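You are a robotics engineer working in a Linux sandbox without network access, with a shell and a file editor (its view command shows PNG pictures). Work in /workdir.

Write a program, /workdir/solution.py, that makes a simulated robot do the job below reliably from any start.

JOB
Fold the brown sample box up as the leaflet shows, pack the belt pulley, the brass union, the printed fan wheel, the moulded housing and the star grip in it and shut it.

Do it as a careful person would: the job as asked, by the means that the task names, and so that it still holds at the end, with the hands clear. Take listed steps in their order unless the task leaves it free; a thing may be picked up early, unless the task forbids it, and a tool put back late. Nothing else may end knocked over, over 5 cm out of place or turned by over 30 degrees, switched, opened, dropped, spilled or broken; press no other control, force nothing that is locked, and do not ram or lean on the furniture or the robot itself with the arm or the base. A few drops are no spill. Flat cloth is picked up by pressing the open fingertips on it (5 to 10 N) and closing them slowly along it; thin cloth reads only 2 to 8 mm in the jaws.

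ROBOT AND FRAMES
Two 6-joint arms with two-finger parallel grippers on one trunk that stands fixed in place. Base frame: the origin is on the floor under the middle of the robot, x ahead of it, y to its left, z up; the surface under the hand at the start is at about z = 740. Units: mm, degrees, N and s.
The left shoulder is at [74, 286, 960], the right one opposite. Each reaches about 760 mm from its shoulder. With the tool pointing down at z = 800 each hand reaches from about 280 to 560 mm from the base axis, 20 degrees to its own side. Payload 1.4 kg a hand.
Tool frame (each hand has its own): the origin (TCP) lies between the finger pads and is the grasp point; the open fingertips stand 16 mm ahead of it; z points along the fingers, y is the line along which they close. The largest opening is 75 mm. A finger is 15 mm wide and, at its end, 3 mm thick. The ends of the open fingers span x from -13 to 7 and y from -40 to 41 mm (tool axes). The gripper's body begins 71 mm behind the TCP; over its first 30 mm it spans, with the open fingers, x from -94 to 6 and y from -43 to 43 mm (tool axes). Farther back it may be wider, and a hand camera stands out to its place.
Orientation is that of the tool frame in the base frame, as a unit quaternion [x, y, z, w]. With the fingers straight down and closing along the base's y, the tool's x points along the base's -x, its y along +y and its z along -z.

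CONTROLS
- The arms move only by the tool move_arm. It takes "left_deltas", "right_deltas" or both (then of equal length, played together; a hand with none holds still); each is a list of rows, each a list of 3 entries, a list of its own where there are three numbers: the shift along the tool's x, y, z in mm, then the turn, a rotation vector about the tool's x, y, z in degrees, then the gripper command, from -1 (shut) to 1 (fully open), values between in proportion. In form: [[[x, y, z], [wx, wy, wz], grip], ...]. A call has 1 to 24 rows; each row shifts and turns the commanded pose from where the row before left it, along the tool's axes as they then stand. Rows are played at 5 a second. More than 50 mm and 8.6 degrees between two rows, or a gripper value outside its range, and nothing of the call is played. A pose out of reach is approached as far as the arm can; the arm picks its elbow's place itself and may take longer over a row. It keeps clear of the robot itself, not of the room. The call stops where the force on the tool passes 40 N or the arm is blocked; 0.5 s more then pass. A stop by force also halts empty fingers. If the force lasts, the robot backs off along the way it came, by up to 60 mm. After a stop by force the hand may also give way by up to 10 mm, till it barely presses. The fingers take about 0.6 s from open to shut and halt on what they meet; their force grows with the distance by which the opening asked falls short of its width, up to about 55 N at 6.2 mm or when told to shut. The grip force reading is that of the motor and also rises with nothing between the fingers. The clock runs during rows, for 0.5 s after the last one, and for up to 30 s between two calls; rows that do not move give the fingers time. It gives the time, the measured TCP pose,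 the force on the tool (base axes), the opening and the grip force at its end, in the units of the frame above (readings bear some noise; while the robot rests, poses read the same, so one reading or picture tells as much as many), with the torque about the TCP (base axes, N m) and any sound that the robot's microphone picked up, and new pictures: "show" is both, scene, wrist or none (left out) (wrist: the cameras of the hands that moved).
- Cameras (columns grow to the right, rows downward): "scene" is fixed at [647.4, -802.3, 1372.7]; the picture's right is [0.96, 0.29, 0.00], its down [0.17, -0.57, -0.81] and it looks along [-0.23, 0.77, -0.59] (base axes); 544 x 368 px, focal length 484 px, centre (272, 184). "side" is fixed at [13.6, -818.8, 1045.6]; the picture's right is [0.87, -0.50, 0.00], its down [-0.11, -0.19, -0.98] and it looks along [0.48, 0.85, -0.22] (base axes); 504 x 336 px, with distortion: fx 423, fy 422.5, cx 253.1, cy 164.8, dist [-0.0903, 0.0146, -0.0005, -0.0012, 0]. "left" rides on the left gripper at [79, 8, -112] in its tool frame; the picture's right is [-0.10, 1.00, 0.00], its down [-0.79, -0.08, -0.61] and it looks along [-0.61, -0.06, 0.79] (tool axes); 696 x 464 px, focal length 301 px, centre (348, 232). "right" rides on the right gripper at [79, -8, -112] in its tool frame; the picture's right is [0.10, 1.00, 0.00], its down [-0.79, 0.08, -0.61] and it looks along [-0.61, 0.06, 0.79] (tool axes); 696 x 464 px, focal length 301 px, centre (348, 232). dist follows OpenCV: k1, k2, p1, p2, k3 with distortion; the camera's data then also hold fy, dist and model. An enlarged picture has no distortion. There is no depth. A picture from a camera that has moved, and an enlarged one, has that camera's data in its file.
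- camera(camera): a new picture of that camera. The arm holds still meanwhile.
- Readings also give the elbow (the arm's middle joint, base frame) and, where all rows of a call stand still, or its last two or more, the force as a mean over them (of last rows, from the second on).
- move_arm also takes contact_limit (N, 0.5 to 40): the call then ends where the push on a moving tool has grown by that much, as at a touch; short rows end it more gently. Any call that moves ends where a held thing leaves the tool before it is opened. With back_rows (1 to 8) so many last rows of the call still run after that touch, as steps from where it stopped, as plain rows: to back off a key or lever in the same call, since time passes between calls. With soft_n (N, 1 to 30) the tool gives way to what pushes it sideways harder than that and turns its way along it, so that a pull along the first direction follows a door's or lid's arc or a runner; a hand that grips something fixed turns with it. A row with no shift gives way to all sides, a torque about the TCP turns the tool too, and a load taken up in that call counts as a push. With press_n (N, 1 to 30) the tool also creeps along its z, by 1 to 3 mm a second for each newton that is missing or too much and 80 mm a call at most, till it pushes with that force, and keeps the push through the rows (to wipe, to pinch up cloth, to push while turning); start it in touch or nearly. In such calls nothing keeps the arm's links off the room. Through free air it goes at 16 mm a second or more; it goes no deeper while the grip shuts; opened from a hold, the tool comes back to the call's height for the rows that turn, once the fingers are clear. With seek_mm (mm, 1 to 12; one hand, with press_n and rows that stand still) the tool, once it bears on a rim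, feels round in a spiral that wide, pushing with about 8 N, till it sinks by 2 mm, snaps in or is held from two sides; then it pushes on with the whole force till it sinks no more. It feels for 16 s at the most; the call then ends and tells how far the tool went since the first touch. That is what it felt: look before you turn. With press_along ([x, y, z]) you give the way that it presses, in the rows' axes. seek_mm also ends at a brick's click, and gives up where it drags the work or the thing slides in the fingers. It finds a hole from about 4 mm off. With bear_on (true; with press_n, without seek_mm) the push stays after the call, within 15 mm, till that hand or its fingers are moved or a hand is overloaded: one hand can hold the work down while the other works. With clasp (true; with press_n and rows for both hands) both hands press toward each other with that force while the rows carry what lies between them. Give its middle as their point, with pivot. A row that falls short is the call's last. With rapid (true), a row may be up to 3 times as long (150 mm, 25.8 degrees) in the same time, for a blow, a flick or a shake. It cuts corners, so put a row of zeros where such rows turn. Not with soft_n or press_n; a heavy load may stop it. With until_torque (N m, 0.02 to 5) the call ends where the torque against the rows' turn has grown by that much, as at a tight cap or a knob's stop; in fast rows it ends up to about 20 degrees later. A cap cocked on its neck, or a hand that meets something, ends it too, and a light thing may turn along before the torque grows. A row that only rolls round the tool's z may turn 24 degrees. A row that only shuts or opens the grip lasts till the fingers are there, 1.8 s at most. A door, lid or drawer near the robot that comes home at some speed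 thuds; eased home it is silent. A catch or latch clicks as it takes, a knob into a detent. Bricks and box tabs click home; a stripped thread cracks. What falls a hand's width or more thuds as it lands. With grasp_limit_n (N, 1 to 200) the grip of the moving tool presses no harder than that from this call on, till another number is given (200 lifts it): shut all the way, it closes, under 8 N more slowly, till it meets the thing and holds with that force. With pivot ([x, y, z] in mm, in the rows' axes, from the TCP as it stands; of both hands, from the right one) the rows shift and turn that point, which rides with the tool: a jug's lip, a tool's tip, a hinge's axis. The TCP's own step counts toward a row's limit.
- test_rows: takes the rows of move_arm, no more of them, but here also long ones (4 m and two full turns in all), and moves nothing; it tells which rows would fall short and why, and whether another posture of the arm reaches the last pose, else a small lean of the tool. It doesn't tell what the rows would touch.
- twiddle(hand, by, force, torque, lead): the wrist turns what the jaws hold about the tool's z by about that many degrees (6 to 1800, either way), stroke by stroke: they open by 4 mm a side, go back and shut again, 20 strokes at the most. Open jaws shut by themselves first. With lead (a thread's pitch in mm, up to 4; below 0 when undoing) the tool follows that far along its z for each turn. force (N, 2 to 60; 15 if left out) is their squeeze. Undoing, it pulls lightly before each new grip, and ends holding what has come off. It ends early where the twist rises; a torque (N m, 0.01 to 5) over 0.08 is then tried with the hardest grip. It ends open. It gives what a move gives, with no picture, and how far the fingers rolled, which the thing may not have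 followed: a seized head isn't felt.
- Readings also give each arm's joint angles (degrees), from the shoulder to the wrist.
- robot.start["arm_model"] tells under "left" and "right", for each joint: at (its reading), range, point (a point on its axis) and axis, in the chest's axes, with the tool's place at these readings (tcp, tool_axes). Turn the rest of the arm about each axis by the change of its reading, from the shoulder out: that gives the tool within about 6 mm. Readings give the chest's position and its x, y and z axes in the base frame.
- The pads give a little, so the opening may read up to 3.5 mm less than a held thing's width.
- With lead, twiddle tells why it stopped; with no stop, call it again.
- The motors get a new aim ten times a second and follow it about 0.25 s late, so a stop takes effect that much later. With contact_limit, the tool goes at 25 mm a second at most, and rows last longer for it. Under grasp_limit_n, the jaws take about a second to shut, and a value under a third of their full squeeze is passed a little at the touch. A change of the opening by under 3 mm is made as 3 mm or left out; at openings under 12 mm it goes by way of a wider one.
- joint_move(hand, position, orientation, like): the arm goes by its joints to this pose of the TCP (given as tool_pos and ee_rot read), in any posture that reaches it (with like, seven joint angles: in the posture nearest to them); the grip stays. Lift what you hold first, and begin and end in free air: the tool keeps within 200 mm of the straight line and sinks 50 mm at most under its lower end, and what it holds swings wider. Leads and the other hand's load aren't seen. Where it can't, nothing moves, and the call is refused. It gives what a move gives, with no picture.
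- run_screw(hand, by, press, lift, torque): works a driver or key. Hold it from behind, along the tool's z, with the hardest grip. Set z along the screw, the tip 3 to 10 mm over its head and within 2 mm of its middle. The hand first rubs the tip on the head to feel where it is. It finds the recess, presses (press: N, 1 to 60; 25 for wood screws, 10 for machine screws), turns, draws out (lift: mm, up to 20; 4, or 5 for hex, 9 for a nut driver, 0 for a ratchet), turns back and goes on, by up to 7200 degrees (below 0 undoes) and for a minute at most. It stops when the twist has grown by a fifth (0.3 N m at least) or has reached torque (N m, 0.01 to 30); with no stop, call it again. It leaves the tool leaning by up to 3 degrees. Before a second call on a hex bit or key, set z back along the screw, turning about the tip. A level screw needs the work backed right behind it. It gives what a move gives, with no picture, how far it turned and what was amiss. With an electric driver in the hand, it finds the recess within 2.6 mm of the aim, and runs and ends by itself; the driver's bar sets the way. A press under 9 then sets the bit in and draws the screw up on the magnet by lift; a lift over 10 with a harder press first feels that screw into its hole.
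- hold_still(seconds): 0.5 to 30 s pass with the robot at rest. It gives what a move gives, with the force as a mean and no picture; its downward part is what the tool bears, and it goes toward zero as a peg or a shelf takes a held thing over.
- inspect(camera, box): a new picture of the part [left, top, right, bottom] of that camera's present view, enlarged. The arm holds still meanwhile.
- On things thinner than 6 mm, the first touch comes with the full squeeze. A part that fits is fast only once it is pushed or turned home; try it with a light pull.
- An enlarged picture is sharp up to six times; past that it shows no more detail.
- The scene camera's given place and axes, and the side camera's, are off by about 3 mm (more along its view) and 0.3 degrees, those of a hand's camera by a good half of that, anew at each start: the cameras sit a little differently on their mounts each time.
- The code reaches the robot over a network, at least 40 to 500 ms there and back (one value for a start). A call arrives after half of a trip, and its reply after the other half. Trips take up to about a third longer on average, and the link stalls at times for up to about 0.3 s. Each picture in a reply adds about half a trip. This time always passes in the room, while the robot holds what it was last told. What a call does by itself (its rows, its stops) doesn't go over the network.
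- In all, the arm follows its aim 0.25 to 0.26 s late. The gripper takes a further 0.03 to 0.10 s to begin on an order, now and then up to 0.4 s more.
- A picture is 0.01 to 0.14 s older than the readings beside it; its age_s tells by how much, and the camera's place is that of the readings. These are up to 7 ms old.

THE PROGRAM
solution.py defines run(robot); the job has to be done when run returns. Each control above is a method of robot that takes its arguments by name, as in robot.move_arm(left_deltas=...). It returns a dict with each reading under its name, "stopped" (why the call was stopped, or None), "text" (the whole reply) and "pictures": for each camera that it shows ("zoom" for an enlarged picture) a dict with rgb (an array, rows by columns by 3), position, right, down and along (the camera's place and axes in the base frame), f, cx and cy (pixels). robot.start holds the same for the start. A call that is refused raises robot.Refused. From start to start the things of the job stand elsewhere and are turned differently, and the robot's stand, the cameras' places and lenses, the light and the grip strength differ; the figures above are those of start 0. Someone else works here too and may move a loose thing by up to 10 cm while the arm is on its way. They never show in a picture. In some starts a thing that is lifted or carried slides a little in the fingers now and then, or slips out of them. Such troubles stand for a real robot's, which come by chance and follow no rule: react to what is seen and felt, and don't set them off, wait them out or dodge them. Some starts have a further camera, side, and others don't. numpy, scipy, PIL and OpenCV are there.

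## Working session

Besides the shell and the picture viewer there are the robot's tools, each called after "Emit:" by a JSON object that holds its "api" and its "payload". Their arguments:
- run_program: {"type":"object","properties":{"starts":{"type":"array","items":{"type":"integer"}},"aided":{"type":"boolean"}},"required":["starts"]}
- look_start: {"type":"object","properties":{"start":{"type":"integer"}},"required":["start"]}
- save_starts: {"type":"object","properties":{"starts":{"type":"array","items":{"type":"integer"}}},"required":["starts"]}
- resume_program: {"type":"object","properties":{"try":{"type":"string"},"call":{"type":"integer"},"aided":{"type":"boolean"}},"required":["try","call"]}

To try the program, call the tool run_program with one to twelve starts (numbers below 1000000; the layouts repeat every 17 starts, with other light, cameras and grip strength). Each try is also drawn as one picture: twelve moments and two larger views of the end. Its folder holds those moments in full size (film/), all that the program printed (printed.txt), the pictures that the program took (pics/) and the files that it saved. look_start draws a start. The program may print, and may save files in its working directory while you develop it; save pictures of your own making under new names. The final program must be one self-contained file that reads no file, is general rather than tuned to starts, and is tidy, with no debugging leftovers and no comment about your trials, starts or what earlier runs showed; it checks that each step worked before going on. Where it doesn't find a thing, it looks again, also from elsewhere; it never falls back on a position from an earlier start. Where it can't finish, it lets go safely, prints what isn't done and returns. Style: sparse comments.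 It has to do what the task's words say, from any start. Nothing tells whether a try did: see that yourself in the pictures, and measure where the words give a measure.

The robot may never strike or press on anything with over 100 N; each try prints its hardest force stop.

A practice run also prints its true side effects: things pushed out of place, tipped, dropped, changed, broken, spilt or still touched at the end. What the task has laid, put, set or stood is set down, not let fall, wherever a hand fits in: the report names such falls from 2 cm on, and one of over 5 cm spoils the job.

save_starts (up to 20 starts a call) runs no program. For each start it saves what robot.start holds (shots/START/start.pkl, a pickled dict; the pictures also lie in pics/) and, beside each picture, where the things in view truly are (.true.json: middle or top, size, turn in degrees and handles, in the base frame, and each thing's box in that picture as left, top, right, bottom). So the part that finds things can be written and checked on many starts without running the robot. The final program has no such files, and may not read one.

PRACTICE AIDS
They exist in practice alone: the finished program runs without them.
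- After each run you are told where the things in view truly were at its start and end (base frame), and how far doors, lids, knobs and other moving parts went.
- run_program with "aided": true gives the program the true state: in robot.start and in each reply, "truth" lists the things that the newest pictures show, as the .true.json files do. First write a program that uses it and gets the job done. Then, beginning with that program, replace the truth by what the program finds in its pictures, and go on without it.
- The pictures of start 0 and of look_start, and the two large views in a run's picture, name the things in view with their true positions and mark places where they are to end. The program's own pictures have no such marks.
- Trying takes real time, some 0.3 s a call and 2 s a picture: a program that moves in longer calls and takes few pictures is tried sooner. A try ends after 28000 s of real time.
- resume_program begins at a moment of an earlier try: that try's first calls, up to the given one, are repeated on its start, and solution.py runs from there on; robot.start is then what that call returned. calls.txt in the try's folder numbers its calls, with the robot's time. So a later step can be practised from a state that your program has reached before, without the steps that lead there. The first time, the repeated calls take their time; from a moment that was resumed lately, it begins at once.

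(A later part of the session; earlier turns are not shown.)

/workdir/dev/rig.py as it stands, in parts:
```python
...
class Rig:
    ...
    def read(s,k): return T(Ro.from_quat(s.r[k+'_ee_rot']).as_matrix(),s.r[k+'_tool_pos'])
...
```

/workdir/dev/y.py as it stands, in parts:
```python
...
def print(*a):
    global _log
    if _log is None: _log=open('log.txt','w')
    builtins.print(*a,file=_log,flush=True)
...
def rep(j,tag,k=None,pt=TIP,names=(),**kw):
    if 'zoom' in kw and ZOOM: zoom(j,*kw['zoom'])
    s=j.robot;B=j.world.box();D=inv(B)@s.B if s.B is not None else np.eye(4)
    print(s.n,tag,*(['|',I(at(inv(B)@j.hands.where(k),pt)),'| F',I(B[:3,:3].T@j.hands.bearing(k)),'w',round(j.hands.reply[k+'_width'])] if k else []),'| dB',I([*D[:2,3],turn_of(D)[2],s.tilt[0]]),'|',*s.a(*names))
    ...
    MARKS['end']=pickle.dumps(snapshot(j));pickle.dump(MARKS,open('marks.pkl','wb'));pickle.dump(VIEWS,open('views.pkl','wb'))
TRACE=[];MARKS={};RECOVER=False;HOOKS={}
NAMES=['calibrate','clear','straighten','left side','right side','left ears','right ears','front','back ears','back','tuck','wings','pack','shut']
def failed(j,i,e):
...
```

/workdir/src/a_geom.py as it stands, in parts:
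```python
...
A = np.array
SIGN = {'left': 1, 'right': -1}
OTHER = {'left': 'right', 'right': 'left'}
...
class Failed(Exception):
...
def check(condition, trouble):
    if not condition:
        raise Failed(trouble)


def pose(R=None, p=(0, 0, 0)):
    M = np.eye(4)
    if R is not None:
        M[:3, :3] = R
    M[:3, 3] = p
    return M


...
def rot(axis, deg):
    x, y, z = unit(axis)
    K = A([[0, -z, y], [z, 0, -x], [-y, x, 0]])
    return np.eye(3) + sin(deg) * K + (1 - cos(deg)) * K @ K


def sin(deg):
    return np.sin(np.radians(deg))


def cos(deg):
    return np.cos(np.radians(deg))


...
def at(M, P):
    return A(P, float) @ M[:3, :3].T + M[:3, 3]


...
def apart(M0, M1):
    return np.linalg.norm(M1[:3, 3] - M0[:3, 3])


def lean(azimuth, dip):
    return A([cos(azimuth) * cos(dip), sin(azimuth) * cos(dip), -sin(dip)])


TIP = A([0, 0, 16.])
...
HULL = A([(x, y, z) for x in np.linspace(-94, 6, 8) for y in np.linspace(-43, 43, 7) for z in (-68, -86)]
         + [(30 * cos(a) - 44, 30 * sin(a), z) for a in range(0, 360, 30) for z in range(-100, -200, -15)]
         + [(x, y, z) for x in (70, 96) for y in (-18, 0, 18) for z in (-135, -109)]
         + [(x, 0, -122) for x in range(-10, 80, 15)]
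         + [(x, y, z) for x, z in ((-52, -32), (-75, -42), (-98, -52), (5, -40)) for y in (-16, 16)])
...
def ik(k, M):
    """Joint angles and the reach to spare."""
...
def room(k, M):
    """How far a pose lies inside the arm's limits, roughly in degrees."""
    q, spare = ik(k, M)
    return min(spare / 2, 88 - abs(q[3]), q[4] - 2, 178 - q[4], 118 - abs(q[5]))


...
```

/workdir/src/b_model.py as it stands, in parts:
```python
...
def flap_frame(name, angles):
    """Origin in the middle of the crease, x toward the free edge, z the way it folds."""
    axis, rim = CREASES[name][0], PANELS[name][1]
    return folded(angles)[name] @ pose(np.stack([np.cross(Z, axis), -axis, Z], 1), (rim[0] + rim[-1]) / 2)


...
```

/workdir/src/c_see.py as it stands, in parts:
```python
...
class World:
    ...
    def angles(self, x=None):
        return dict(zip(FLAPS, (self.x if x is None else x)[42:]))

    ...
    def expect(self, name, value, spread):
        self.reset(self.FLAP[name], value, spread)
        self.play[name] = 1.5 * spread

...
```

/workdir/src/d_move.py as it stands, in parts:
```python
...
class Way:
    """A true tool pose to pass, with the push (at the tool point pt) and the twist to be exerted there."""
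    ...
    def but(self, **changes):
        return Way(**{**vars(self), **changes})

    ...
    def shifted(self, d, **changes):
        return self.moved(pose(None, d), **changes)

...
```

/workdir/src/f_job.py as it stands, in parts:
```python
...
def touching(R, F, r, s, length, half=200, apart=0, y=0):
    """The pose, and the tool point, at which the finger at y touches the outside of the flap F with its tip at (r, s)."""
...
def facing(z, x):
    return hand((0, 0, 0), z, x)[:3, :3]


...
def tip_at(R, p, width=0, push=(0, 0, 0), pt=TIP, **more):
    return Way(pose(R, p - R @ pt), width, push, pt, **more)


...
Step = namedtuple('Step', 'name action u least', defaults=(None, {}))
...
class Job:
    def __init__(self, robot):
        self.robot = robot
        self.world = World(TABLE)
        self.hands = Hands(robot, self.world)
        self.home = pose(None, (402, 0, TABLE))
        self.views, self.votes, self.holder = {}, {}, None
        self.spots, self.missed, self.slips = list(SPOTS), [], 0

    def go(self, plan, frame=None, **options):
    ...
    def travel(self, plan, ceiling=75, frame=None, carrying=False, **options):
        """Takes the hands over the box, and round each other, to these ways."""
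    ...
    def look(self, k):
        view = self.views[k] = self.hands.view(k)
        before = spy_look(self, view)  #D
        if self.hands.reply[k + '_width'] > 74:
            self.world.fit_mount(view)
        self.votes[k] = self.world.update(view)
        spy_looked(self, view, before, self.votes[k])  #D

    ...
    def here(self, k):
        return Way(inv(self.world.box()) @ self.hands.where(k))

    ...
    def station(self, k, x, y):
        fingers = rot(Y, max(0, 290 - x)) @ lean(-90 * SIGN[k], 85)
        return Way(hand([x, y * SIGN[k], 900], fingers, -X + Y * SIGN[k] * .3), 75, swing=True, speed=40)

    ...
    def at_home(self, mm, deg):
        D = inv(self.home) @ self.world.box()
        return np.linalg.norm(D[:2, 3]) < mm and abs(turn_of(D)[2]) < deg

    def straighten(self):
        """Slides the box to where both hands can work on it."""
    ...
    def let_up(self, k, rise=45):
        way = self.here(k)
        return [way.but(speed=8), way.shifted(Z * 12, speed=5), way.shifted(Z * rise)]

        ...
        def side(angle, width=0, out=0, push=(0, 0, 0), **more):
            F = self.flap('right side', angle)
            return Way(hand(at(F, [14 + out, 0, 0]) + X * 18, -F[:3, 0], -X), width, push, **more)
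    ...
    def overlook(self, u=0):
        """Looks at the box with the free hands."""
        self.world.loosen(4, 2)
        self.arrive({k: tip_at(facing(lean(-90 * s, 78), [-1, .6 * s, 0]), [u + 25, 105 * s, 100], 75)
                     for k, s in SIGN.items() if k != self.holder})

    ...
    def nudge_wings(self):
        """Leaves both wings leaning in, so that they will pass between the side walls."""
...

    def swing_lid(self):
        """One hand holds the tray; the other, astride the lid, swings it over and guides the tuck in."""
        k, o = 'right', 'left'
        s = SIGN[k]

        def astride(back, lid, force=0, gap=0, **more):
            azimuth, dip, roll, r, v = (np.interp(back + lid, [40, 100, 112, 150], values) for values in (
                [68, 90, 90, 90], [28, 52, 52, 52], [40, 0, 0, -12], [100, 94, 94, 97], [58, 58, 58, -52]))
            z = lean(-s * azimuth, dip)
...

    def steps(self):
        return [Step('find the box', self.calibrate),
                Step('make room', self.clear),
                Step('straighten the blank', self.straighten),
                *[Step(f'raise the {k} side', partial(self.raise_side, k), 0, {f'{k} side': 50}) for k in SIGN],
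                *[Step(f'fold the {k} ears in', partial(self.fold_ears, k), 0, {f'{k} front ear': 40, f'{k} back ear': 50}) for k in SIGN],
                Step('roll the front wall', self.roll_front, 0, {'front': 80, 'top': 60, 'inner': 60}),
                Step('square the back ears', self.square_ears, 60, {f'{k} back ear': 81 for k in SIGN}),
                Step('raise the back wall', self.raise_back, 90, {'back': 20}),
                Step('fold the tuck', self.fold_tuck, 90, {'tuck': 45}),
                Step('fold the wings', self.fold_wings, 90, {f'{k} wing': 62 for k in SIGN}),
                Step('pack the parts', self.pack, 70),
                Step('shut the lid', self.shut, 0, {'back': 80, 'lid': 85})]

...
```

```bash
cd /workdir && for s in 1725; do echo "=== $s"; sed -n '/^298 recovered/,$p' runs/078_start$s/log.txt | grep -v "CLASH.*box" | cut -c1-150 | head -30; done; for s in 1717 1720 1721 1722 1724 1725 1730 1733 1734 1739 1741 1758; do echo -n "$s "; grep "^# shut" runs/078_start$s/log.txt; done; sed -n 1,194p src/a_geom.py | grep -E "^def |^[A-Z_]+ ?[=,]" | cut -c1-150
```

```text
=== 1725
298 recovered 398 -70 -36 91 90 101 51 55 96 91 84 87 91 91 84 95 99 | dB 10 9 -0 0 |
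306 astride | -31 89 46 | F 0 -1 -15 w 0 | dB 14 2 1 0 | (52.0) 52.6 42.5 (103.1) 100.2
307 upright | -32 88 46 | F 0 -0 -15 w 0 | dB 14 2 -0 0 | (52.0) 60.6 41.8 103.5 100.0
308 l64 40 -9 17 | -32 87 46 | F 2 -1 -14 w 0 | dB 14 2 1 0 | (52.0) 59.3 41.7 103.9 (100.0)
FAILED 308 the lid does not come down ['shut', 'swing_lid', 'check']
  refold tuck 521 108 42.6
316 recovered 341 -3 0 89 87 102 49 57 109 91 86 91 103 89 86 91 97 | dB 13 1 -0 0 |
319 astride | -30 91 43 | F 0 0 -15 w 0 | dB 17 17 8 0 | (52.0) 51.9 42.5 (103.4) 97.0
320 upright | -32 98 41 | F 2 -7 -17 w 0 | dB 17 23 9 13 | (52.0) 61.3 (42.5) 103.8 97.0
321 l64 84 -77 15 | -33 98 41 | F 1 -8 -16 w 0 | dB 18 25 10 11 | (52.0) 61.2 (42.5) 104.0 97.0
FAILED 321 the lid does not come down ['shut', 'swing_lid', 'check']
1717 # shut 237 725
1720 # shut 292 821
1721 # shut 220 670
1722 # shut 265 798
1724 # shut 229 667
1725 # shut 272 849
1730 # shut 215 660
1733 # shut 231 697
1734 # shut 234 707
1739 # shut 304 908
1741 # shut 221 683
1758 # shut 231 755
A = np.array
SIGN = {'left': 1, 'right': -1}
OTHER = {'left': 'right', 'right': 'left'}
X, Y, Z = np.eye(3)
TABLE = 740
def check(condition, trouble):
def pose(R=None, p=(0, 0, 0)):
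def unit(v):
def rot(axis, deg):
def sin(deg):
def cos(deg):
def inv(M):
def at(M, P):
def turn_of(M):
def twist(d):
def about(axis, deg, p):
def blend(M0, M1, t, pt):
def apart(M0, M1):
def lean(azimuth, dip):
TIP = A([0, 0, 16.])
def hand(p, z, x, pt=TIP):
def finger_section(z):
def finger_points(width=0):
def clearance(M, width, points):
HULL = A([(x, y, z) for x in np.linspace(-94, 6, 8) for y in np.linspace(-43, 43, 7) for z in (-68, -86)]
STIFF = np.radians([80, 80, 80, 10, 10, 10])
LIMITS = A([[-145, -86, 19, -87.5, 2.5, -117.5], [170, 116, 173, 87.5, 177.5, 117.5]])
FRICTION = A([.1, .35, .22, .22, .26, .2])
FLEX = A([0, .034, .067, .45, .7, 0])
MASSES = [(0, [0, 0, 0]), (1.4, [0, 0, 132]), (1, [-50, 0, 125]), (.45, [0, 0, 50]), (.4, [0, 0, 20]), (.75, [3, 0, 70])]
def chain(k, q):
def fk(k, q):
def ik(k, M):
def room(k, M):
def gap(left, right):
def sag(k, q):
```

```bash
cd /workdir && python3 - <<'E'
import re
s=open('src/f_job.py').read()
a=s.index("    def swing_lid(self):");b=s.index("    def steps(self):")
new='''    def brace(self, k, push=(0, 0, 0), up=0):
        """A fingertip on top of the side wall, which keeps the tray from sliding."""
        return tip_at(facing(lean(-100 * SIGN[k], 28), -X), A([-30, SIGN[k] * (self.ledge + up / 2), 47 + up]), 0, push, speed=8)

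    def take_brace(self, k):
        for self.ledge in (87.5, 83.5, 91.5):
            self.go({k: [self.brace(k), self.brace(k, (1.5, -.7 * SIGN[k], -14))]})
            rep(self, 'brace', k)  #D
            if at(self.here(k).M, TIP)[2] > 41:
                return
            self.go({k: self.let_up(k, 70 - at(self.here(k).M, TIP)[2]) + [self.brace(k, up=20)]})
        raise Failed('the finger slips off the side wall')

    def swing_lid(self, k):
        """Astride the lid, the hand swings it over till the tuck hangs above the front wall."""
        o, s = OTHER[k], SIGN[k]

        def astride(back, lid, force=0, gap=0, **more):
            azimuth, dip, roll, r, v = (np.interp(back + lid, [40, 100, 112, 150], values) for values in (
                [68, 90, 90, 90], [28, 52, 52, 52], [40, 0, 0, -12], [100, 94, 94, 97], [58, 58, 58, -52]))
            z = lean(-s * azimuth, dip)
            R = facing(z, s * np.cross(lean(0, roll), z))
            F = flap_frame('lid', {**self.world.angles(), 'back': back, 'lid': lid})
            M, pt = touching(R, F, r, v * np.sign(F[1, 1]) * s, 127.5, 87.5, gap, 37.5 * np.sign(R[0, 1]))
            return Way(M, 75, F[:3, 2] * force, pt, **more)
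        back, lid = self.world.angle('back'), self.world.angle('lid')
        start = astride(back, lid, gap=10)
        names = ['back', 'lid', 'tuck', 'left wing', 'right wing']  #D
        self.travel({k: start.shifted([-15, 45 * s, 15]), o: self.brace(o, up=20)}, ceiling=130)
        before = at(self.here(o).M, TIP)  #D
        self.look(o)
        print('hover look', self.votes[o].sum(1), at(self.here(o).M, TIP) - before)  #D
        self.take_brace(o)
        self.go({k: start.but(speed=12)})
        rep(self, 'astride', o, names=names, zoom=([120, 0, 60], 260))  #D
        self.go({k: [astride(a, max(lid, 5), 1.3, speed=12) for a in (50, 65, 80, 90) if a > back]
                 + [astride(90, max(lid, 22), 2.2, speed=10)]})
        self.go({k: [astride(90, max(lid, a), 1.7, speed=10) for a in (35, 48, 60, 64)], o: self.brace(o, (.5, .7 * s, -14))})
        rep(self, f'l64 {I(self.here(k).M[:3, 3] - astride(90, 64).M[:3, 3])}', o, names=names, zoom=([0, 0, 70], 260))  #D
        check(apart(self.here(k).M, astride(90, 64).M) < 24, 'the lid does not come down')

    def guide_tuck(self, k):
        """The front finger bends the tuck in over the front wall while the rear one brings the lid down."""
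        o, s = OTHER[k], SIGN[k]
        corner = A([4, 37.5 * s, 15])

        def shoehorn(u, z, roll, back, down, speed=4):
            R = facing(-Y * s * cos(52) - rot(Y, -roll) @ Z * sin(52), Y * s)
            return tip_at(R, A([u, -52 * s, z]), 75, (back, 0, -down), corner, torque=Y * .075 * down, speed=speed)

        def pad():
            return at(self.here(k).M, corner)
        names = ['back', 'lid', 'tuck', 'left wing', 'right wing']  #D
        self.go({k: shoehorn(-84, 77, 12, 0, 2), o: self.brace(o, (0, 0, -16))})
        for u in (-49, -44, -39):
            u += OFF  #D
            for force in (.4, 1.3, 2.2, 3.1):
                self.go({k: shoehorn(u, 65, 12, force, 2.5)}, rest=1)
                rep(self, f'push {u} {force} {I(pad())}', k, names=names, zoom=([-20, 0, 60], 220))  #D
                if pad()[0] > u - 3:
                    break
            self.go({k: [shoehorn(u - 1, 58, 13, force - 2, 3.5), shoehorn(u - 3, 44, 13, -1.8, 5)]}, rest=1)
            rep(self, f'down {I(pad())}', k, names=names, zoom=([-20, 0, 60], 220))  #D
            if pad()[2] < 49.5:
                break
        self.go({k: shoehorn(-65, 46, 10, -3.5, 3.5)}, rest=1)
        rep(self, f'forth {I(pad())}', k, names=names, zoom=([-20, 0, 60], 220))  #D
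        self.go({k: [shoehorn(-68, 57, 0, -3, 3.5), shoehorn(-85, 60, -2, -2, 2.5)]}, rest=1)
        rep(self, f'off {I(pad())}', k, names=names, zoom=([-20, 0, 60], 220))  #D
        self.go({k: [shoehorn(-85, 63, -2, -1, 1), shoehorn(-88, 82, -2, 0, 0), shoehorn(-85, 195, -2, 0, 0, 15)]})
        rep(self, 'up', k, names=names, zoom=([-20, 0, 60], 220))  #D

    def tuck_in(self):
        k, o = 'right', 'left'
        if not self.at_home(20, 7):
            self.straighten()
        if self.world.angle('lid') < 28:
            self.nudge_wings()
            self.overlook(70)
            rep(self, 'looked', 'left', names=['left wing', 'right wing', 'back'], zoom=([120, 0, 60], 260))  #D
        self.swing_lid(k)
        self.guide_tuck(k)
        self.go({o: [self.brace(o), self.brace(o, up=30), self.brace(o, up=70)]})
        self.go({k: self.station(k, 340, 230)}, np.eye(4))
        for name, angle in (('back', 90), ('lid', 84), ('tuck', 91)):
            self.world.expect(name, angle, 3)

    def press_lid(self):
        k = 'right'
        R, spot = facing(lean(-90 * SIGN[k], 65), Y * SIGN[k]), A([-52, 0, 50])
        self.travel({k: tip_at(R, spot + Z * 55, 26)})
        self.go({k: [tip_at(R, spot + Z * up, 26, -Z * f, speed=v) for up, f, v in ((35, 0, 15), (0, 3, 5), (0, 10, 4))]}, rest=2)
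        rep(self, 'pressed', k, names=['back', 'lid', 'tuck', 'left wing', 'right wing'], zoom=([-20, 0, 60], 220))  #D
        self.go({k: [tip_at(R, spot + Z * up, 26, speed=v) for up, v in ((2, 5), (14, 5), (60, 30))]})
        for name, angle in (('back', 90), ('lid', 92), ('tuck', 87)):
            self.world.expect(name, angle, 3)

'''
s=s[:a]+new+s[b:]
s=s.replace("""                Step('shut the lid', self.shut, 0, {'back': 80, 'lid': 85})]""","""                Step('tuck the lid in', self.tuck_in, 0, {'back': 80, 'lid': 74}),
                Step('press the lid home', self.press_lid, 0, {'back': 80, 'lid': 88})]""")
s=s.replace("self.views, self.votes, self.holder = {}, {}, None","self.views, self.votes, self.holder, self.ledge = {}, {}, None, 87.5")
open('src/f_job.py','w').write(s)
y=open('dev/y.py').read()
y=y.replace("'pack','shut']","'pack','shut','press']").replace("TRACE=[];","OFF=0;TRACE=[];")
open('dev/y.py','w').write(y)
E
cat > tmp/q.py <<'E'
import glob
exec(''.join(open(f).read() for f in sorted(glob.glob('/workdir/src/[a-y]*.py'))))
s=-1
for roll in(12,-2):
  R = facing(-Y * s * cos(52) - rot(Y, -roll) @ Z * sin(52), Y * s);print(np.sign(R[0,1]),R[:,1])
B=pose(None,(340,0,740))
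for z in (82,140,195,215):
  M=B@tip_at(R,A([-85,52,z]),75,pt=A([4,37.5*s,15])).M;print(z,room('right',M),ik('right',M)[0].round(),at(M,HULL)[:,0].min())
E
python3 tmp/q.py
```

```text
-1.0 [-9.78147601e-01 -1.38777878e-17 -2.07911691e-01]
-1.0 [-0.99939083  0.          0.0348995 ]
82 68.38456909421998 [ 60.  14. 128.   4.  70. -24.] 176.78866370556057
140 68.38456909421998 [ 60.   7. 121.  18.  70. -24.] 176.78866370556057
195 57.17800755165266 [ 60.   3. 113.  31.  70. -24.] 176.78866370556057
215 52.60669987304211 [ 60.   3. 109.  35.  70. -24.] 176.78866370556057
```

```bash
cd /workdir && sed -i 's/corner = A(\[4, 37.5 \* s, 15\])/corner = A([4, -37.5 * s, 15])/; s/shoehorn(-85, 195, -2, 0, 0, 15)/shoehorn(-80, 195, -2, 0, 0, 15)/' src/f_job.py && cat > dev/shutb <<'E'
#!/bin/bash
cd /workdir; dev/b $(for s in 1717 1720 1721 1722 1724 1725 1730 1733 1734 1739 1741 1758; do echo from=078_start$s:shut; done) "$@" >/dev/null
E
chmod +x dev/shutb; dev/shutb ZOOM=False TRIES=2; ls -la solution.py; python3 dev/fake.py 13 2>&1 | tail -3
```

```text
-rw-r--r-- 1 agent agent 402976 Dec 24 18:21 solution.py
layout 13 sim time 73
```

Emit:
{"api": "resume_program", "payload": {"try": "078_start1739", "call": 304, "aided": true}}

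```text
start 1739: the program ran to its end; ended at 988 s after 25 calls; force stops 0; side effects: none; picture: runs/079_start1739/film.png
truly, at the start (base frame, mm): brown sample box middle [279.0, 120.0, 741.0], turned -80.0 degrees; belt pulley middle [248.0, 306.0, 748.0], turned -101.0 degrees; brown sample box inside top [280.0, 120.0, 743.0], turned -80.0 degrees; brass union middle [384.0, 323.0, 749.0], turned 8.0 degrees; printed fan wheel middle [255.0, -187.0, 749.0], turned -70.0 degrees; moulded housing middle [353.0, -193.0, 748.0], turned 71.0 degrees; star grip middle [307.0, -301.0, 749.0], turned -94.0 degrees; brown sample box left back ear middle [349.0, 248.0, 741.0], turned to 0.0 degrees (shut 90.0, open 0.0); brown sample box left lid wing middle [439.0, 253.0, 741.0], turned to 0.0 degrees (shut 90.0, open 0.0); brown sample box back wall middle [369.0, 136.0, 741.0], turned to -0.0 degrees (shut 90.0, open 0.0); brown sample box left side middle [259.0, 232.0, 741.0], turned to 0.0 degrees (shut 90.0, open 0.0); brown sample box lid middle [454.0, 150.0, 741.0], turned to -0.0 degrees (shut 90.0, open 0.0); brown sample box right side middle [298.0, 7.0, 741.0], turned to 0.0 degrees (shut 90.0, open 0.0); brown sample box lid flap middle [535.0, 165.0, 741.0], turned to 0.0 degrees (shut 90.0, open 0.0); brown sample box right back ear middle [388.0, 23.0, 741.0], turned to 0.0 degrees (shut 90.0, open 0.0); brown sample box right front ear middle [205.0, -9.0, 741.0], turned to -0.0 degrees (shut 90.0, open 0.0)
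truly, at the end (base frame, mm): brown sample box middle [360.0, -11.0, 741.0], turned -96.0 degrees; brown sample box inside top [362.0, -11.0, 743.0], turned -96.0 degrees; brass union middle [340.0, 41.0, 752.0], turned -96.0 degrees; printed fan wheel middle [386.0, -33.0, 752.0], turned 12.0 degrees; moulded housing middle [335.0, -8.0, 751.0], turned 84.0 degrees; star grip middle [330.0, -59.0, 752.0], turned 66.0 degrees; brown sample box left lid wing middle [373.0, 71.0, 767.0], turned to 103.1 degrees (shut 90.0, open 0.0); brown sample box right lid wing middle [357.0, -96.0, 766.0], turned to 97.8 degrees (shut 90.0, open 0.0); brown sample box left side middle [369.0, 79.0, 764.0], turned to 91.3 degrees (shut 90.0, open 0.0); brown sample box right side middle [351.0, -102.0, 764.0], turned to 90.2 degrees (shut 90.0, open 0.0); brown sample box left back ear middle [432.0, 47.0, 763.0], turned to 89.4 degrees (shut 90.0, open 0.0); brown sample box right back ear middle [419.0, -83.0, 764.0], turned to 89.4 degrees (shut 90.0, open 0.0); brown sample box lid middle [367.0, -12.0, 783.0], turned to 95.5 degrees (shut 90.0, open 0.0); brown sample box right front ear middle [288.0, -67.0, 764.0], turned to 89.6 degrees (shut 90.0, open 0.0); brown sample box back wall middle [430.0, -18.0, 764.0], turned to 87.4 degrees (shut 90.0, open 0.0); brown sample box wall top middle [294.0, -5.0, 787.0], turned to 83.9 degrees (shut 90.0, open 0.0)
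truly, parts that move: brown sample box left back ear turns from 90 (shut) to 0 (open) degrees: 0 at the start, -2.9 to 171.7 on the way, 89.4 at the end; brown sample box left lid wing turns from 90 (shut) to 0 (open) degrees: 0 at the start, 0 to 172 on the way, 103.1 at the end; brown sample box back wall turns from 90 (shut) to 0 (open) degrees: -0 at the start, -0.8 to 87.4 on the way, 87.4 at the end; brown sample box left side turns from 90 (shut) to 0 (open) degrees: 0 at the start, -0.1 to 135.9 on the way, 91.3 at the end; brown sample box lid turns from 90 (shut) to 0 (open) degrees: -0 at the start, -1.8 to 95.5 on the way, 95.5 at the end; brown sample box right side turns from 90 (shut) to 0 (open) degrees: 0 at the start, -0.1 to 134.8 on the way, 90.2 at the end; brown sample box lid flap turns from 90 (shut) to 0 (open) degrees: 0 at the start, -0.3 to 127.2 on the way, 84.1 at the end; brown sample box right back ear turns from 90 (shut) to 0 (open) degrees: 0 at the start, -1.1 to 171.3 on the way, 89.4 at the end
```

Emit:
{"api": "resume_program", "payload": {"try": "078_start1725", "call": 272, "aided": true}}

```text
start 1725: the program ran to its end; ended at 1009 s after 54 calls; force stops 0; side effects: return box flap is still touched; picture: runs/080_start1725/film.png
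truly, at the start (base frame, mm): brown sample box middle [392.0, -5.0, 741.0], turned -97.0 degrees; belt pulley middle [305.0, 290.0, 748.0], turned -91.0 degrees; brown sample box inside top [394.0, -5.0, 743.0], turned -97.0 degrees; brass union middle [390.0, 301.0, 749.0], turned -5.0 degrees; printed fan wheel middle [242.0, -178.0, 749.0], turned -111.0 degrees; moulded housing middle [409.0, -207.0, 748.0], turned 101.0 degrees; star grip middle [349.0, -298.0, 749.0], turned -94.0 degrees; brown sample box right front ear middle [284.0, -107.0, 741.0], turned to -0.0 degrees (shut 90.0, open 0.0); brown sample box left front ear middle [313.0, 120.0, 741.0], turned to -0.0 degrees (shut 90.0, open 0.0); brown sample box inner wall middle [250.0, 13.0, 741.0], turned to 0.0 degrees (shut 90.0, open 0.0); brown sample box wall top middle [276.0, 9.0, 741.0], turned to -0.0 degrees (shut 90.0, open 0.0); brown sample box right side middle [378.0, -119.0, 741.0], turned to 0.0 degrees (shut 90.0, open 0.0); brown sample box front wall middle [301.0, 6.0, 741.0], turned to -0.0 degrees (shut 90.0, open 0.0); brown sample box left side middle [407.0, 108.0, 741.0], turned to 0.0 degrees (shut 90.0, open 0.0); brown sample box right back ear middle [468.0, -130.0, 741.0], turned to 0.0 degrees (shut 90.0, open 0.0); brown sample box back wall middle [483.0, -17.0, 741.0], turned to -0.0 degrees (shut 90.0, open 0.0)
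truly, at the end (base frame, mm): brown sample box middle [338.0, 1.0, 741.0], turned -92.0 degrees; belt pulley middle [315.0, 54.0, 751.0], turned 147.0 degrees; brown sample box inside top [340.0, 1.0, 743.0], turned -92.0 degrees; brass union middle [365.0, 25.0, 752.0], turned -92.0 degrees; printed fan wheel middle [311.0, -48.0, 752.0], turned -64.0 degrees; moulded housing middle [313.0, 3.0, 751.0], turned -92.0 degrees; star grip middle [363.0, -19.0, 752.0], turned 71.0 degrees; brown sample box right lid wing middle [421.0, -87.0, 839.0], turned to 99.7 degrees (shut 90.0, open 0.0); brown sample box left lid wing middle [427.0, 80.0, 839.0], turned to 103.5 degrees (shut 90.0, open 0.0); brown sample box right side middle [334.0, -91.0, 764.0], turned to 89.1 degrees (shut 90.0, open 0.0); brown sample box left side middle [341.0, 92.0, 764.0], turned to 89.8 degrees (shut 90.0, open 0.0); brown sample box right back ear middle [402.0, -68.0, 764.0], turned to 88.9 degrees (shut 90.0, open 0.0); brown sample box left back ear middle [406.0, 64.0, 764.0], turned to 89.2 degrees (shut 90.0, open 0.0); brown sample box lid middle [440.0, -3.0, 836.0], turned to 46.7 degrees (shut 90.0, open 0.0); brown sample box lid flap middle [424.0, -3.0, 907.0], turned to 69.5 degrees (shut 90.0, open 0.0); brown sample box left front ear middle [274.0, 66.0, 764.0], turned to 89.6 degrees (shut 90.0, open 0.0)
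truly, parts that move: brown sample box right front ear turns from 90 (shut) to 0 (open) degrees: -0 at the start, -2.4 to 113 on the way, 89.6 at the end; brown sample box left front ear turns from 90 (shut) to 0 (open) degrees: -0 at the start, -1.6 to 117.3 on the way, 89.6 at the end; brown sample box inner wall turns from 90 (shut) to 0 (open) degrees: 0 at the start, 0 to 110.1 on the way, 93 at the end; brown sample box wall top turns from 90 (shut) to 0 (open) degrees: -0 at the start, -0 to 97.8 on the way, 86.1 at the end; brown sample box right side turns from 90 (shut) to 0 (open) degrees: 0 at the start, -0.1 to 135.6 on the way, 89.1 at the end; brown sample box front wall turns from 90 (shut) to 0 (open) degrees: -0 at the start, -0.1 to 90.7 on the way, 89.3 at the end; brown sample box left side turns from 90 (shut) to 0 (open) degrees: 0 at the start, -0.1 to 135.1 on the way, 89.8 at the end; brown sample box right back ear turns from 90 (shut) to 0 (open) degrees: 0 at the start, -2.4 to 171.2 on the way, 88.9 at the end
```

Emit:
{"api": "resume_program", "payload": {"try": "078_start1721", "call": 220, "aided": true}}

```text
start 1721: the program ran to its end; ended at 781 s after 41 calls; force stops 0; side effects: return box flap is still touched; picture: runs/081_start1721/film.png
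truly, at the start (base frame, mm): brown sample box middle [415.0, -12.0, 741.0], turned -87.0 degrees; belt pulley middle [312.0, 252.0, 748.0], turned -93.0 degrees; brown sample box inside top [417.0, -12.0, 743.0], turned -87.0 degrees; brass union middle [420.0, 229.0, 749.0], turned -16.0 degrees; printed fan wheel middle [243.0, -194.0, 749.0], turned -96.0 degrees; moulded housing middle [393.0, -239.0, 748.0], turned 61.0 degrees; star grip middle [308.0, -313.0, 749.0], turned -71.0 degrees; brown sample box left front ear middle [314.0, 96.0, 741.0], turned to -0.0 degrees (shut 90.0, open 0.0); brown sample box left side middle [408.0, 102.0, 741.0], turned to 0.0 degrees (shut 90.0, open 0.0); brown sample box front wall middle [324.0, -18.0, 741.0], turned to -0.0 degrees (shut 90.0, open 0.0); brown sample box wall top middle [298.0, -20.0, 741.0], turned to -0.0 degrees (shut 90.0, open 0.0); brown sample box inner wall middle [272.0, -21.0, 741.0], turned to 0.0 degrees (shut 90.0, open 0.0); brown sample box right front ear middle [328.0, -132.0, 741.0], turned to -0.0 degrees (shut 90.0, open 0.0); brown sample box left back ear middle [499.0, 107.0, 741.0], turned to 0.0 degrees (shut 90.0, open 0.0); brown sample box right side middle [422.0, -126.0, 741.0], turned to 0.0 degrees (shut 90.0, open 0.0); brown sample box back wall middle [507.0, -7.0, 741.0], turned to -0.0 degrees (shut 90.0, open 0.0)
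truly, at the end (base frame, mm): brown sample box middle [345.0, -5.0, 741.0], turned -91.0 degrees; belt pulley middle [322.0, 51.0, 751.0], turned 165.0 degrees; brown sample box inside top [347.0, -5.0, 743.0], turned -91.0 degrees; brass union middle [372.0, 25.0, 752.0], turned -90.0 degrees; printed fan wheel middle [374.0, -30.0, 752.0], turned 74.0 degrees; moulded housing middle [322.0, -4.0, 751.0], turned 89.0 degrees; star grip middle [321.0, -53.0, 752.0], turned 107.0 degrees; brown sample box right lid wing middle [429.0, -90.0, 839.0], turned to 99.4 degrees (shut 90.0, open 0.0); brown sample box left lid wing middle [431.0, 77.0, 839.0], turned to 103.4 degrees (shut 90.0, open 0.0); brown sample box right side middle [344.0, -96.0, 764.0], turned to 90.8 degrees (shut 90.0, open 0.0); brown sample box left side middle [347.0, 86.0, 764.0], turned to 91.5 degrees (shut 90.0, open 0.0); brown sample box right back ear middle [411.0, -72.0, 764.0], turned to 89.1 degrees (shut 90.0, open 0.0); brown sample box left back ear middle [412.0, 60.0, 763.0], turned to 89.4 degrees (shut 90.0, open 0.0); brown sample box lid flap middle [429.0, -6.0, 907.0], turned to 67.9 degrees (shut 90.0, open 0.0); brown sample box lid middle [447.0, -6.0, 837.0], turned to 47.2 degrees (shut 90.0, open 0.0); brown sample box right front ear middle [279.0, -67.0, 764.0], turned to 89.6 degrees (shut 90.0, open 0.0)
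truly, parts that move: brown sample box left front ear turns from 90 (shut) to 0 (open) degrees: -0 at the start, -2.9 to 116.1 on the way, 89.6 at the end; brown sample box left side turns from 90 (shut) to 0 (open) degrees: 0 at the start, -0.1 to 135.9 on the way, 91.5 at the end; brown sample box front wall turns from 90 (shut) to 0 (open) degrees: -0 at the start, -0.1 to 90.7 on the way, 89.4 at the end; brown sample box wall top turns from 90 (shut) to 0 (open) degrees: -0 at the start, -0 to 94.1 on the way, 83.4 at the end; brown sample box inner wall turns from 90 (shut) to 0 (open) degrees: 0 at the start, 0 to 107.8 on the way, 95.6 at the end; brown sample box right front ear turns from 90 (shut) to 0 (open) degrees: -0 at the start, -3 to 113 on the way, 89.6 at the end; brown sample box left back ear turns from 90 (shut) to 0 (open) degrees: 0 at the start, -2.9 to 171.6 on the way, 89.4 at the end; brown sample box right side turns from 90 (shut) to 0 (open) degrees: 0 at the start, -0.1 to 135.9 on the way, 90.8 at the end
```

```bash
cd /workdir && dev/lg 3 | grep -v "CLASH.*box" | cut -c1-150 | head -90
```

```text
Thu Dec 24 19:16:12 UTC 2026
== runs/079_start1739
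# shut 304 908
306 nudged | 158 75 83 | F -5 1 1 w 0 | dB 18 4 1 0 | 103.7 110.2 24.9 -1.4 64.7
  look 308 right [117  24] [-0.3  1.6  0. ]
308 looked | 94 103 101 | F 2 -0 0 w 75 | dB 17 4 1 0 | 103.5 98.5 27.9
hover look [111   5] [-0.5 -0.3  0.9]
311 brace | -30 87 48 | F -1 -2 -14 w 0 | dB 16 4 1 0 |
CLASH 311 table right 17
312 astride | -30 87 48 | F -0 -2 -15 w 0 | dB 16 4 1 0 | (27.9) -1.4 64.7 (103.5) 98.4
314 l64 -3 -5 -5 | -30 86 48 | F -1 -0 -13 w 0 | dB 15 4 -0 0 | (27.9) 67.4 64.6 103.4 (98.3)
316 push -49 0.4 -54 47 61 | -17 51 70 | F 3 2 -3 w 75 | dB 15 4 -0 0 | (27.9) 65.7 100.0 103.4 (98.3)
317 push -49 1.3 -53 47 61 | -16 51 70 | F 2 1 -2 w 75 | dB 15 4 -0 0 | (27.9) 66.4 100.0 103.4 (98.3)
318 push -49 2.2 -48 48 62 | -12 51 71 | F 2 1 -2 w 75 | dB 15 4 -0 0 | (27.9) 67.0 100.2 103.4 (98.3)
319 down -59 50 44 | -22 54 54 | F -1 1 -7 w 75 | dB 15 4 -0 0 | (27.9) 79.5 104.6 103.4 (98.3)
320 forth -59 51 45 | -23 55 54 | F -5 -1 -2 w 75 | dB 15 4 -0 0 | (27.9) 79.5 104.5 103.5 (98.3)
321 off -82 53 60 | -45 56 61 | F -3 -1 -1 w 75 | dB 15 4 -0 0 | (27.9) 83.6 95.0 113.1 (98.3)
322 up | -47 56 192 | F 0 1 2 w 75 | dB 15 4 -0 0 | (27.9) 84.5 91.4 104.5 (98.3)
325 seen 86 84 | dB 18 4 0 0 | (27.9) 84.3
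# press 325 970
327 pressed | -59 -7 44 | F 1 0 -11 w 26 | dB 17 4 0 0 | (27.9) 95.5 84.1 103.1 (98.0)
329 seen 87 91 | dB 17 5 -0 0 | (27.9) 95.5
== runs/080_start1725
# shut 272 849
274 nudged | 157 73 84 | F 2 -1 -1 w 0 | dB 12 1 0 0 | 111.3 100.9 26.2 -1.2 64.8
276 looked | 94 103 102 | F -0 0 -0 w 74 | dB 12 1 0 0 | 103.7 100.7 27.9
hover look [108   3] [-0.3 -0.3  0.8]
279 brace | -30 88 48 | F -2 -2 -11 w 0 | dB 12 1 0 0 |
280 astride | -30 88 48 | F -1 -2 -14 w 0 | dB 12 1 0 0 | (27.9) -1.2 64.8 (103.7) 100.7
282 l64 -2 -2 2 | -30 88 48 | F 1 1 -15 w 0 | dB 11 -0 -1 0 | (27.9) 62.9 64.6 103.4 (100.6)
284 push -49 0.4 -54 49 66 | -18 53 76 | F 2 2 -3 w 75 | dB 11 -0 -1 0 | (27.9) 65.6 89.7 103.4 (100.6)
285 push -49 1.3 -53 49 67 | -16 53 76 | F 2 3 -3 w 75 | dB 11 -0 -1 0 | (27.9) 65.3 90.5 103.4 (100.6)
286 push -49 2.2 -49 49 66 | -12 53 75 | F 2 2 -2 w 75 | dB 11 -0 -1 0 | (27.9) 64.1 93.1 103.4 (100.6)
287 down -50 53 60 | -15 57 71 | F 6 9 -15 w 75 | dB 11 1 0 0 | (27.9) 66.9 93.6 103.4 (100.6)
288 push -44 0.4 -49 51 67 | -12 55 76 | F 2 1 -0 w 75 | dB 12 1 0 0 | (27.9) 63.4 94.1 103.3 (100.6)
289 push -44 1.3 -46 50 68 | -10 54 77 | F 1 -1 -1 w 75 | dB 12 1 0 0 | (27.9) 62.9 91.8 103.3 (100.6)
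290 down -48 55 62 | -12 58 73 | F 2 5 -15 w 75 | dB 12 2 0 0 | (27.9) 65.2 93.2 103.3 (100.6)
291 push -39 0.4 -45 52 69 | -9 56 78 | F -1 -2 -2 w 75 | dB 12 2 0 0 | (27.9) 61.9 93.4 103.3 (100.6)
292 push -39 1.3 -43 51 69 | -7 55 78 | F 1 0 -1 w 75 | dB 12 2 0 0 | (27.9) 62.2 93.2 103.3 (100.6)
293 push -39 2.2 -42 50 68 | -6 54 78 | F 1 0 -1 w 75 | dB 12 2 0 0 | (27.9) 62.3 94.4 103.3 (100.6)
294 push -39 3.1 -36 50 70 | 1 54 80 | F 2 1 -2 w 75 | dB 12 2 0 0 | (27.9) 61.5 101.3 103.3 (100.6)
295 down -34 55 63 | 2 58 75 | F 2 5 -14 w 75 | dB 13 2 0 0 | (27.9) 60.9 84.9 103.3 (100.6)
296 forth -44 56 65 | -8 59 77 | F -3 6 -10 w 75 | dB 13 2 0 0 | (27.9) 48.2 84.6 103.3 (100.6)
297 off -41 56 78 | -4 59 85 | F -6 4 -8 w 75 | dB 12 2 0 0 | (27.9) 41.2 84.6 103.3 (100.6)
298 up | -45 56 199 | F -0 0 2 w 75 | dB 9 2 -1 0 | 48.8 (41.2) 64.8 103.3 (100.6)
  look 301 left [136  39] [ 4.1  0.3 -0.3]
  look 301 right [136  40] [-0.6  0.1 -0. ]
  refold lid 27000 36 36.5
301 seen 48 36 | dB 15 2 -0 0 | (48.8) 36.5
FAILED 301 the card has sprung back ['check']
309 recovered 325 2 -1 88 85 94 47 38 62 90 86 91 104 89 86 92 101 | dB 13 2 0 0 |
hover look [66  6] [ 0.3 -0.2  0.5]
313 brace | -29 87 48 | F 3 -1 -15 w 0 | dB 12 1 0 0 |
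314 astride | -30 87 48 | F 1 -0 -15 w 0 | dB 12 1 0 0 | (48.8) 36.4 65.7 (103.3) 99.8
316 l64 -4 -10 -6 | -29 87 48 | F -1 -3 -14 w 0 | dB 12 1 0 0 | (48.8) 68.7 65.3 103.3 (99.8)
318 push -49 0.4 -54 45 61 | -18 50 70 | F 3 2 -3 w 75 | dB 12 1 0 0 | (48.8) 69.0 95.7 103.3 (99.8)
319 push -49 1.3 -52 45 60 | -15 49 69 | F 2 3 -2 w 75 | dB 12 1 0 0 | (48.8) 69.0 99.6 103.3 (99.8)
320 down -59 48 44 | -22 52 53 | F -2 1 -9 w 75 | dB 12 1 0 0 | (48.8) 82.6 100.5 103.2 (99.8)
321 forth -59 49 44 | -22 53 53 | F -6 0 -2 w 75 | dB 12 1 0 0 | (48.8) 82.8 100.4 103.2 (99.8)
322 off -75 51 59 | -37 54 61 | F -2 -0 -2 w 75 | dB 11 1 0 0 | (48.8) 82.1 95.8 105.5 (99.8)
323 up | -43 56 194 | F 1 -0 2 w 75 | dB 11 1 0 0 | 48.9 (82.1) 65.8 103.5 (99.8)
  look 326 left [129  39] [0. 0. 0.]
  look 326 right [130  43] [ 0. -0.  0.]
FAILED 326 the box is not as expected ['overlook', 'arrive', 'check']
== runs/081_start1721
# shut 220 670
222 nudged | 155 79 83 | F 1 -2 -1 w 0 | dB -3 4 1 0 | 111.5 111.2 29.7 -1.0 64.9
224 looked | 94 106 97 | F 0 -0 -1 w 74 | dB -3 4 1 0 | 103.6 99.9 28.2
hover look [72  3] [-1.8 -2.7  0.3]
227 brace | -22 107 1 | F -3 -2 -4 w 0 | dB -5 0 1 0 |
CLASH 227 table left 13
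229 brace | -22 104 1 | F -3 -3 -3 w 0 | dB -4 -2 1 0 |
CLASH 229 table left 13
231 brace | -20 111 1 | F 2 0 -6 w 0 | dB -4 -2 1 0 |
CLASH 231 table left 13
FAILED 232 the finger slips off the side wall ['tuck_in', 'swing_lid', 'take_brace']
240 recovered 348 -3 2 88 85 94 28 1 64 92 86 89 96 90 86 89 98 | dB -3 5 0 0 |
243 nudged | 163 74 77 | F 2 -1 -1 w 0 | dB -3 5 0 0 | 113.2 110.2 21.7 -1.8 64.8
245 looked | 94 103 100 | F 2 -0 0 w 75 | dB -4 4 0 0 | 103.5 99.9 28.0
hover look [73  4] [-1.6 -0.2  0.5]
248 brace | -31 88 49 | F 2 -2 -16 w 0 | dB -4 4 0 0 |
249 astride | -30 88 49 | F 3 -2 -16 w 0 | dB -4 4 0 0 | (28.0) -1.8 64.8 (103.5) 99.8
251 l64 -1 -2 -2 | -30 87 49 | F 1 -0 -15 w 0 | dB -4 3 0 0 | (28.0) 65.3 64.6 103.4 (99.7)
253 push -49 0.4 -52 48 62 | -16 52 72 | F 3 2 -3 w 75 | dB -4 3 0 0 | (28.0) 67.8 95.6 103.4 (99.7)
254 push -49 1.3 -50 47 62 | -14 51 72 | F 2 2 -2 w 75 | dB -4 3 0 0 | (28.0) 67.7 98.0 103.4 (99.7)
255 down -57 49 45 | -21 53 55 | F -4 -2 -7 w 75 | dB -4 3 0 0 | (28.0) 79.6 103.0 103.3 (99.7)
256 forth -58 49 45 | -22 52 54 | F -5 1 -2 w 75 | dB -5 3 0 0 | (28.0) 79.6 102.9 103.3 (99.7)
257 off -78 51 60 | -41 54 61 | F -3 -1 -2 w 75 | dB -5 3 0 0 | (28.0) 82.6 95.6 105.4 (99.7)
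258 up | -42 56 194 | F 1 0 2 w 75 | dB -5 3 0 0 | (28.0) 83.0 95.0 105.4 (99.7)
  look 261 left [153  40] [-2.5  7.4 -0.2]
```

```bash
cd /workdir && tail -12 runs/081_start1721/log.txt | cut -c1-150; ls runs/080_start1725/film; cat runs/080_start1725/calls.txt | sed -n '276,300p' | cut -c1-90
```

```text
253 push -49 0.4 -52 48 62 | -16 52 72 | F 3 2 -3 w 75 | dB -4 3 0 0 | (28.0) 67.8 95.6 103.4 (99.7)
254 push -49 1.3 -50 47 62 | -14 51 72 | F 2 2 -2 w 75 | dB -4 3 0 0 | (28.0) 67.7 98.0 103.4 (99.7)
255 down -57 49 45 | -21 53 55 | F -4 -2 -7 w 75 | dB -4 3 0 0 | (28.0) 79.6 103.0 103.3 (99.7)
256 forth -58 49 45 | -22 52 54 | F -5 1 -2 w 75 | dB -5 3 0 0 | (28.0) 79.6 102.9 103.3 (99.7)
257 off -78 51 60 | -41 54 61 | F -3 -1 -2 w 75 | dB -5 3 0 0 | (28.0) 82.6 95.6 105.4 (99.7)
258 up | -42 56 194 | F 1 0 2 w 75 | dB -5 3 0 0 | (28.0) 83.0 95.0 105.4 (99.7)
  look 261 left [153  40] [-2.5  7.4 -0.2]
  look 261 right [142  42] [ 0.7  1.2 -0.1]
  refold back 28554 6 (28.0)
  refold lid 3912 54 47.2
261 seen 36 54 | dB -1 4 0 0 | (28.0) 47.2
FAILED 261 the card has sprung back ['check']
00_0s.png
01_46s.png
02_75s.png
03_115s.png
04_171s.png
05_245s.png
06_310s.png
07_434s.png
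08_603s.png
09_786s.png
10_877s.png
11_1009s.png
276 861.1 s move_arm
277 866.1 s move_arm
278 866.4 s camera
279 869.5 s move_arm
280 871.4 s move_arm
281 876.9 s move_arm
282 881.0 s move_arm
283 882.7 s move_arm
284 885.8 s move_arm
285 887.3 s move_arm
286 888.7 s move_arm
287 893.2 s move_arm
288 897.2 s move_arm
289 898.7 s move_arm
290 902.8 s move_arm
291 906.6 s move_arm
292 908.0 s move_arm
293 909.5 s move_arm
294 911.0 s move_arm
295 915.7 s move_arm
296 918.1 s move_arm
297 920.6 s move_arm
298 925.5 s move_arm
299 930.2 s move_arm
300 933.5 s move_arm
```

```bash
cd /workdir && python3 - <<'E'
s=open('src/f_job.py').read()
a=s.index("    def guide_tuck(self, k):");b=s.index("    def steps(self):")
new='''    def guide_tuck(self, k):
        """The front finger bends the tuck in over the front wall while the rear one brings the lid down. True if it went in."""
        o, s = OTHER[k], SIGN[k]
        corner = A([4, -37.5 * s, 15])

        def shoehorn(u, z, roll, back, down):
            R = facing(-Y * s * cos(52) - rot(Y, -roll) @ Z * sin(52), Y * s)
            return tip_at(R, A([u, -52 * s, z]), 75, (back, 0, -down), corner, torque=Y * .075 * down, speed=4)

        def pad():
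            return at(self.here(k).M, corner)
        names = ['back', 'lid', 'tuck', 'left wing', 'right wing']  #D
        self.go({k: shoehorn(-84, 77, 12, 0, 2), o: self.brace(o, (0, 0, -16))})
        for u in (-49, -45):
            u += OFF  #D
            for force in (.4, 1.3, 2.2, 3.1):
                self.go({k: shoehorn(u, 65, 12, force, 2.5)}, rest=1)
                rep(self, f'push {u} {force} {I(pad())}', k, names=names)  #D
                if pad()[0] > u - 3:
                    break
            self.go({k: [shoehorn(u - 1, 58, 13, force - 2, 3.5), shoehorn(u - 3, 44, 13, -1.8, 5)]}, rest=1)
            rep(self, f'down {I(pad())}', k, names=names, zoom=([60, -60, 50], 150, 'scene'))  #D
            rep(self, f'down {I(pad())}', k, names=names, zoom=([0, 0, 60], 200))  #D
            if pad()[2] < 50:
                break
        else:
            self.go({k: [shoehorn(-55, 66, 12, 0, 2), shoehorn(-84, 80, 12, 0, 1)]})
            return False
        self.go({k: shoehorn(-65, 46, 10, -3.5, 3.5)}, rest=1)
        rep(self, f'forth {I(pad())}', k, names=names)  #D
        self.go({k: [shoehorn(-68, 57, 0, -3, 3.5), shoehorn(-85, 60, -2, -2, 2.5)]}, rest=1)
        rep(self, f'off {I(pad())}', k, names=names, zoom=([-20, 0, 60], 220))  #D
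        self.go({o: self.let_up(o, 70), k: [shoehorn(-85, 63, -2, -1, 1), shoehorn(-88, 82, -2, 0, 0)]})
        rep(self, 'up', k, names=names, zoom=([-20, 0, 60], 220))  #D
        return True

    def leave_lid(self, k):
        """Draws the hand up beyond the reach of a lid that may spring open, then to its side."""
        way = self.here(k)
        self.go({k: [way.shifted(Z * 12, speed=5), way.shifted(Z * (210 - way.M[2, 3]), speed=15)]})
        self.go({k: self.station(k, 340, 230)}, np.eye(4))

    def shut(self):
        k, o = 'right', 'left'
        if not self.at_home(20, 7):
            self.straighten()
        if self.world.angle('lid') < 28:
            self.nudge_wings()
            self.overlook(70)
            rep(self, 'looked', 'left', names=['left wing', 'right wing', 'back'], zoom=([120, 0, 60], 260))  #D
        R, spot = facing(lean(-90 * SIGN[k], 65), Y * SIGN[k]), A([-52, 0, 50])
        if self.world.angle('lid') < 74:
            self.swing_lid(k)
            if not self.guide_tuck(k):
                self.leave_lid(k)
                self.go({o: self.let_up(o, 70)})
                for name, angle in (('back', 49), ('lid', 45), ('tuck', 66)):
                    self.world.expect(name, angle, 5)
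                raise Failed('the tuck does not go in')
        else:
            self.travel({k: tip_at(R, spot + Z * 55, 26)})
        self.go({k: [tip_at(R, spot + Z * up, 26, -Z * f, speed=v) for up, f, v in ((35, 0, 15), (0, 3, 5), (0, 10, 4))]}, rest=2)
        rep(self, 'pressed', k, names=['back', 'lid', 'tuck', 'left wing', 'right wing'], zoom=([-20, 0, 60], 220))  #D
        self.go({k: tip_at(R, spot + Z * 2, 26, speed=5)})
        self.leave_lid(k)
        for name, angle in (('back', 90), ('lid', 92), ('tuck', 87)):
            self.world.expect(name, angle, 3)

'''
s=s[:a]+new+s[b:]
s=s.replace("""                Step('tuck the lid in', self.tuck_in, 0, {'back': 80, 'lid': 74}),
                Step('press the lid home', self.press_lid, 0, {'back': 80, 'lid': 88})]""","""                Step('shut the lid', self.shut, 0, {'back': 80, 'lid': 85})]""")
a=s.index("    def brace(self");b=s.index("    def swing_lid(self")
s=s[:a]+'''    def brace(self, k, push=(0, 0, 0), up=0):
        """A fingertip on top of the side wall, which keeps the tray from sliding."""
        return tip_at(facing(lean(-100 * SIGN[k], 28), -X), A([-30, SIGN[k] * self.ledge, 47 + up]), 0, push, speed=8)

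    def take_brace(self, k):
        for self.ledge in (85.5, 81.5, 77.5):
            self.go({k: [self.brace(k, up=14), self.brace(k), self.brace(k, (1.5, -.7 * SIGN[k], -14))]})
            rep(self, 'brace', k)  #D
            if at(self.here(k).M, TIP)[2] > 41:
                return
            self.go({k: self.let_up(k, 70 - at(self.here(k).M, TIP)[2])})
        raise Failed('the finger slips off the side wall')

'''+s[b:]
s=s.replace("""        before = at(self.here(o).M, TIP)  #D
        self.look(o)
        print('hover look', self.votes[o].sum(1), at(self.here(o).M, TIP) - before)  #D
""","""        self.look(o)
""").replace("{}, {}, None, 87.5","{}, {}, None, 85.5")
s=s.replace("""names=names, zoom=([0, 0, 70], 260))  #D
        check(apart(self.here(k).M, astride""","""names=names, zoom=([60, -60, 50], 150, 'scene'))  #D
        check(apart(self.here(k).M, astride""")
open('src/f_job.py','w').write(s)
E
dev/shutb ZOOM=True TRIES=1
```

```text
(no output)
```

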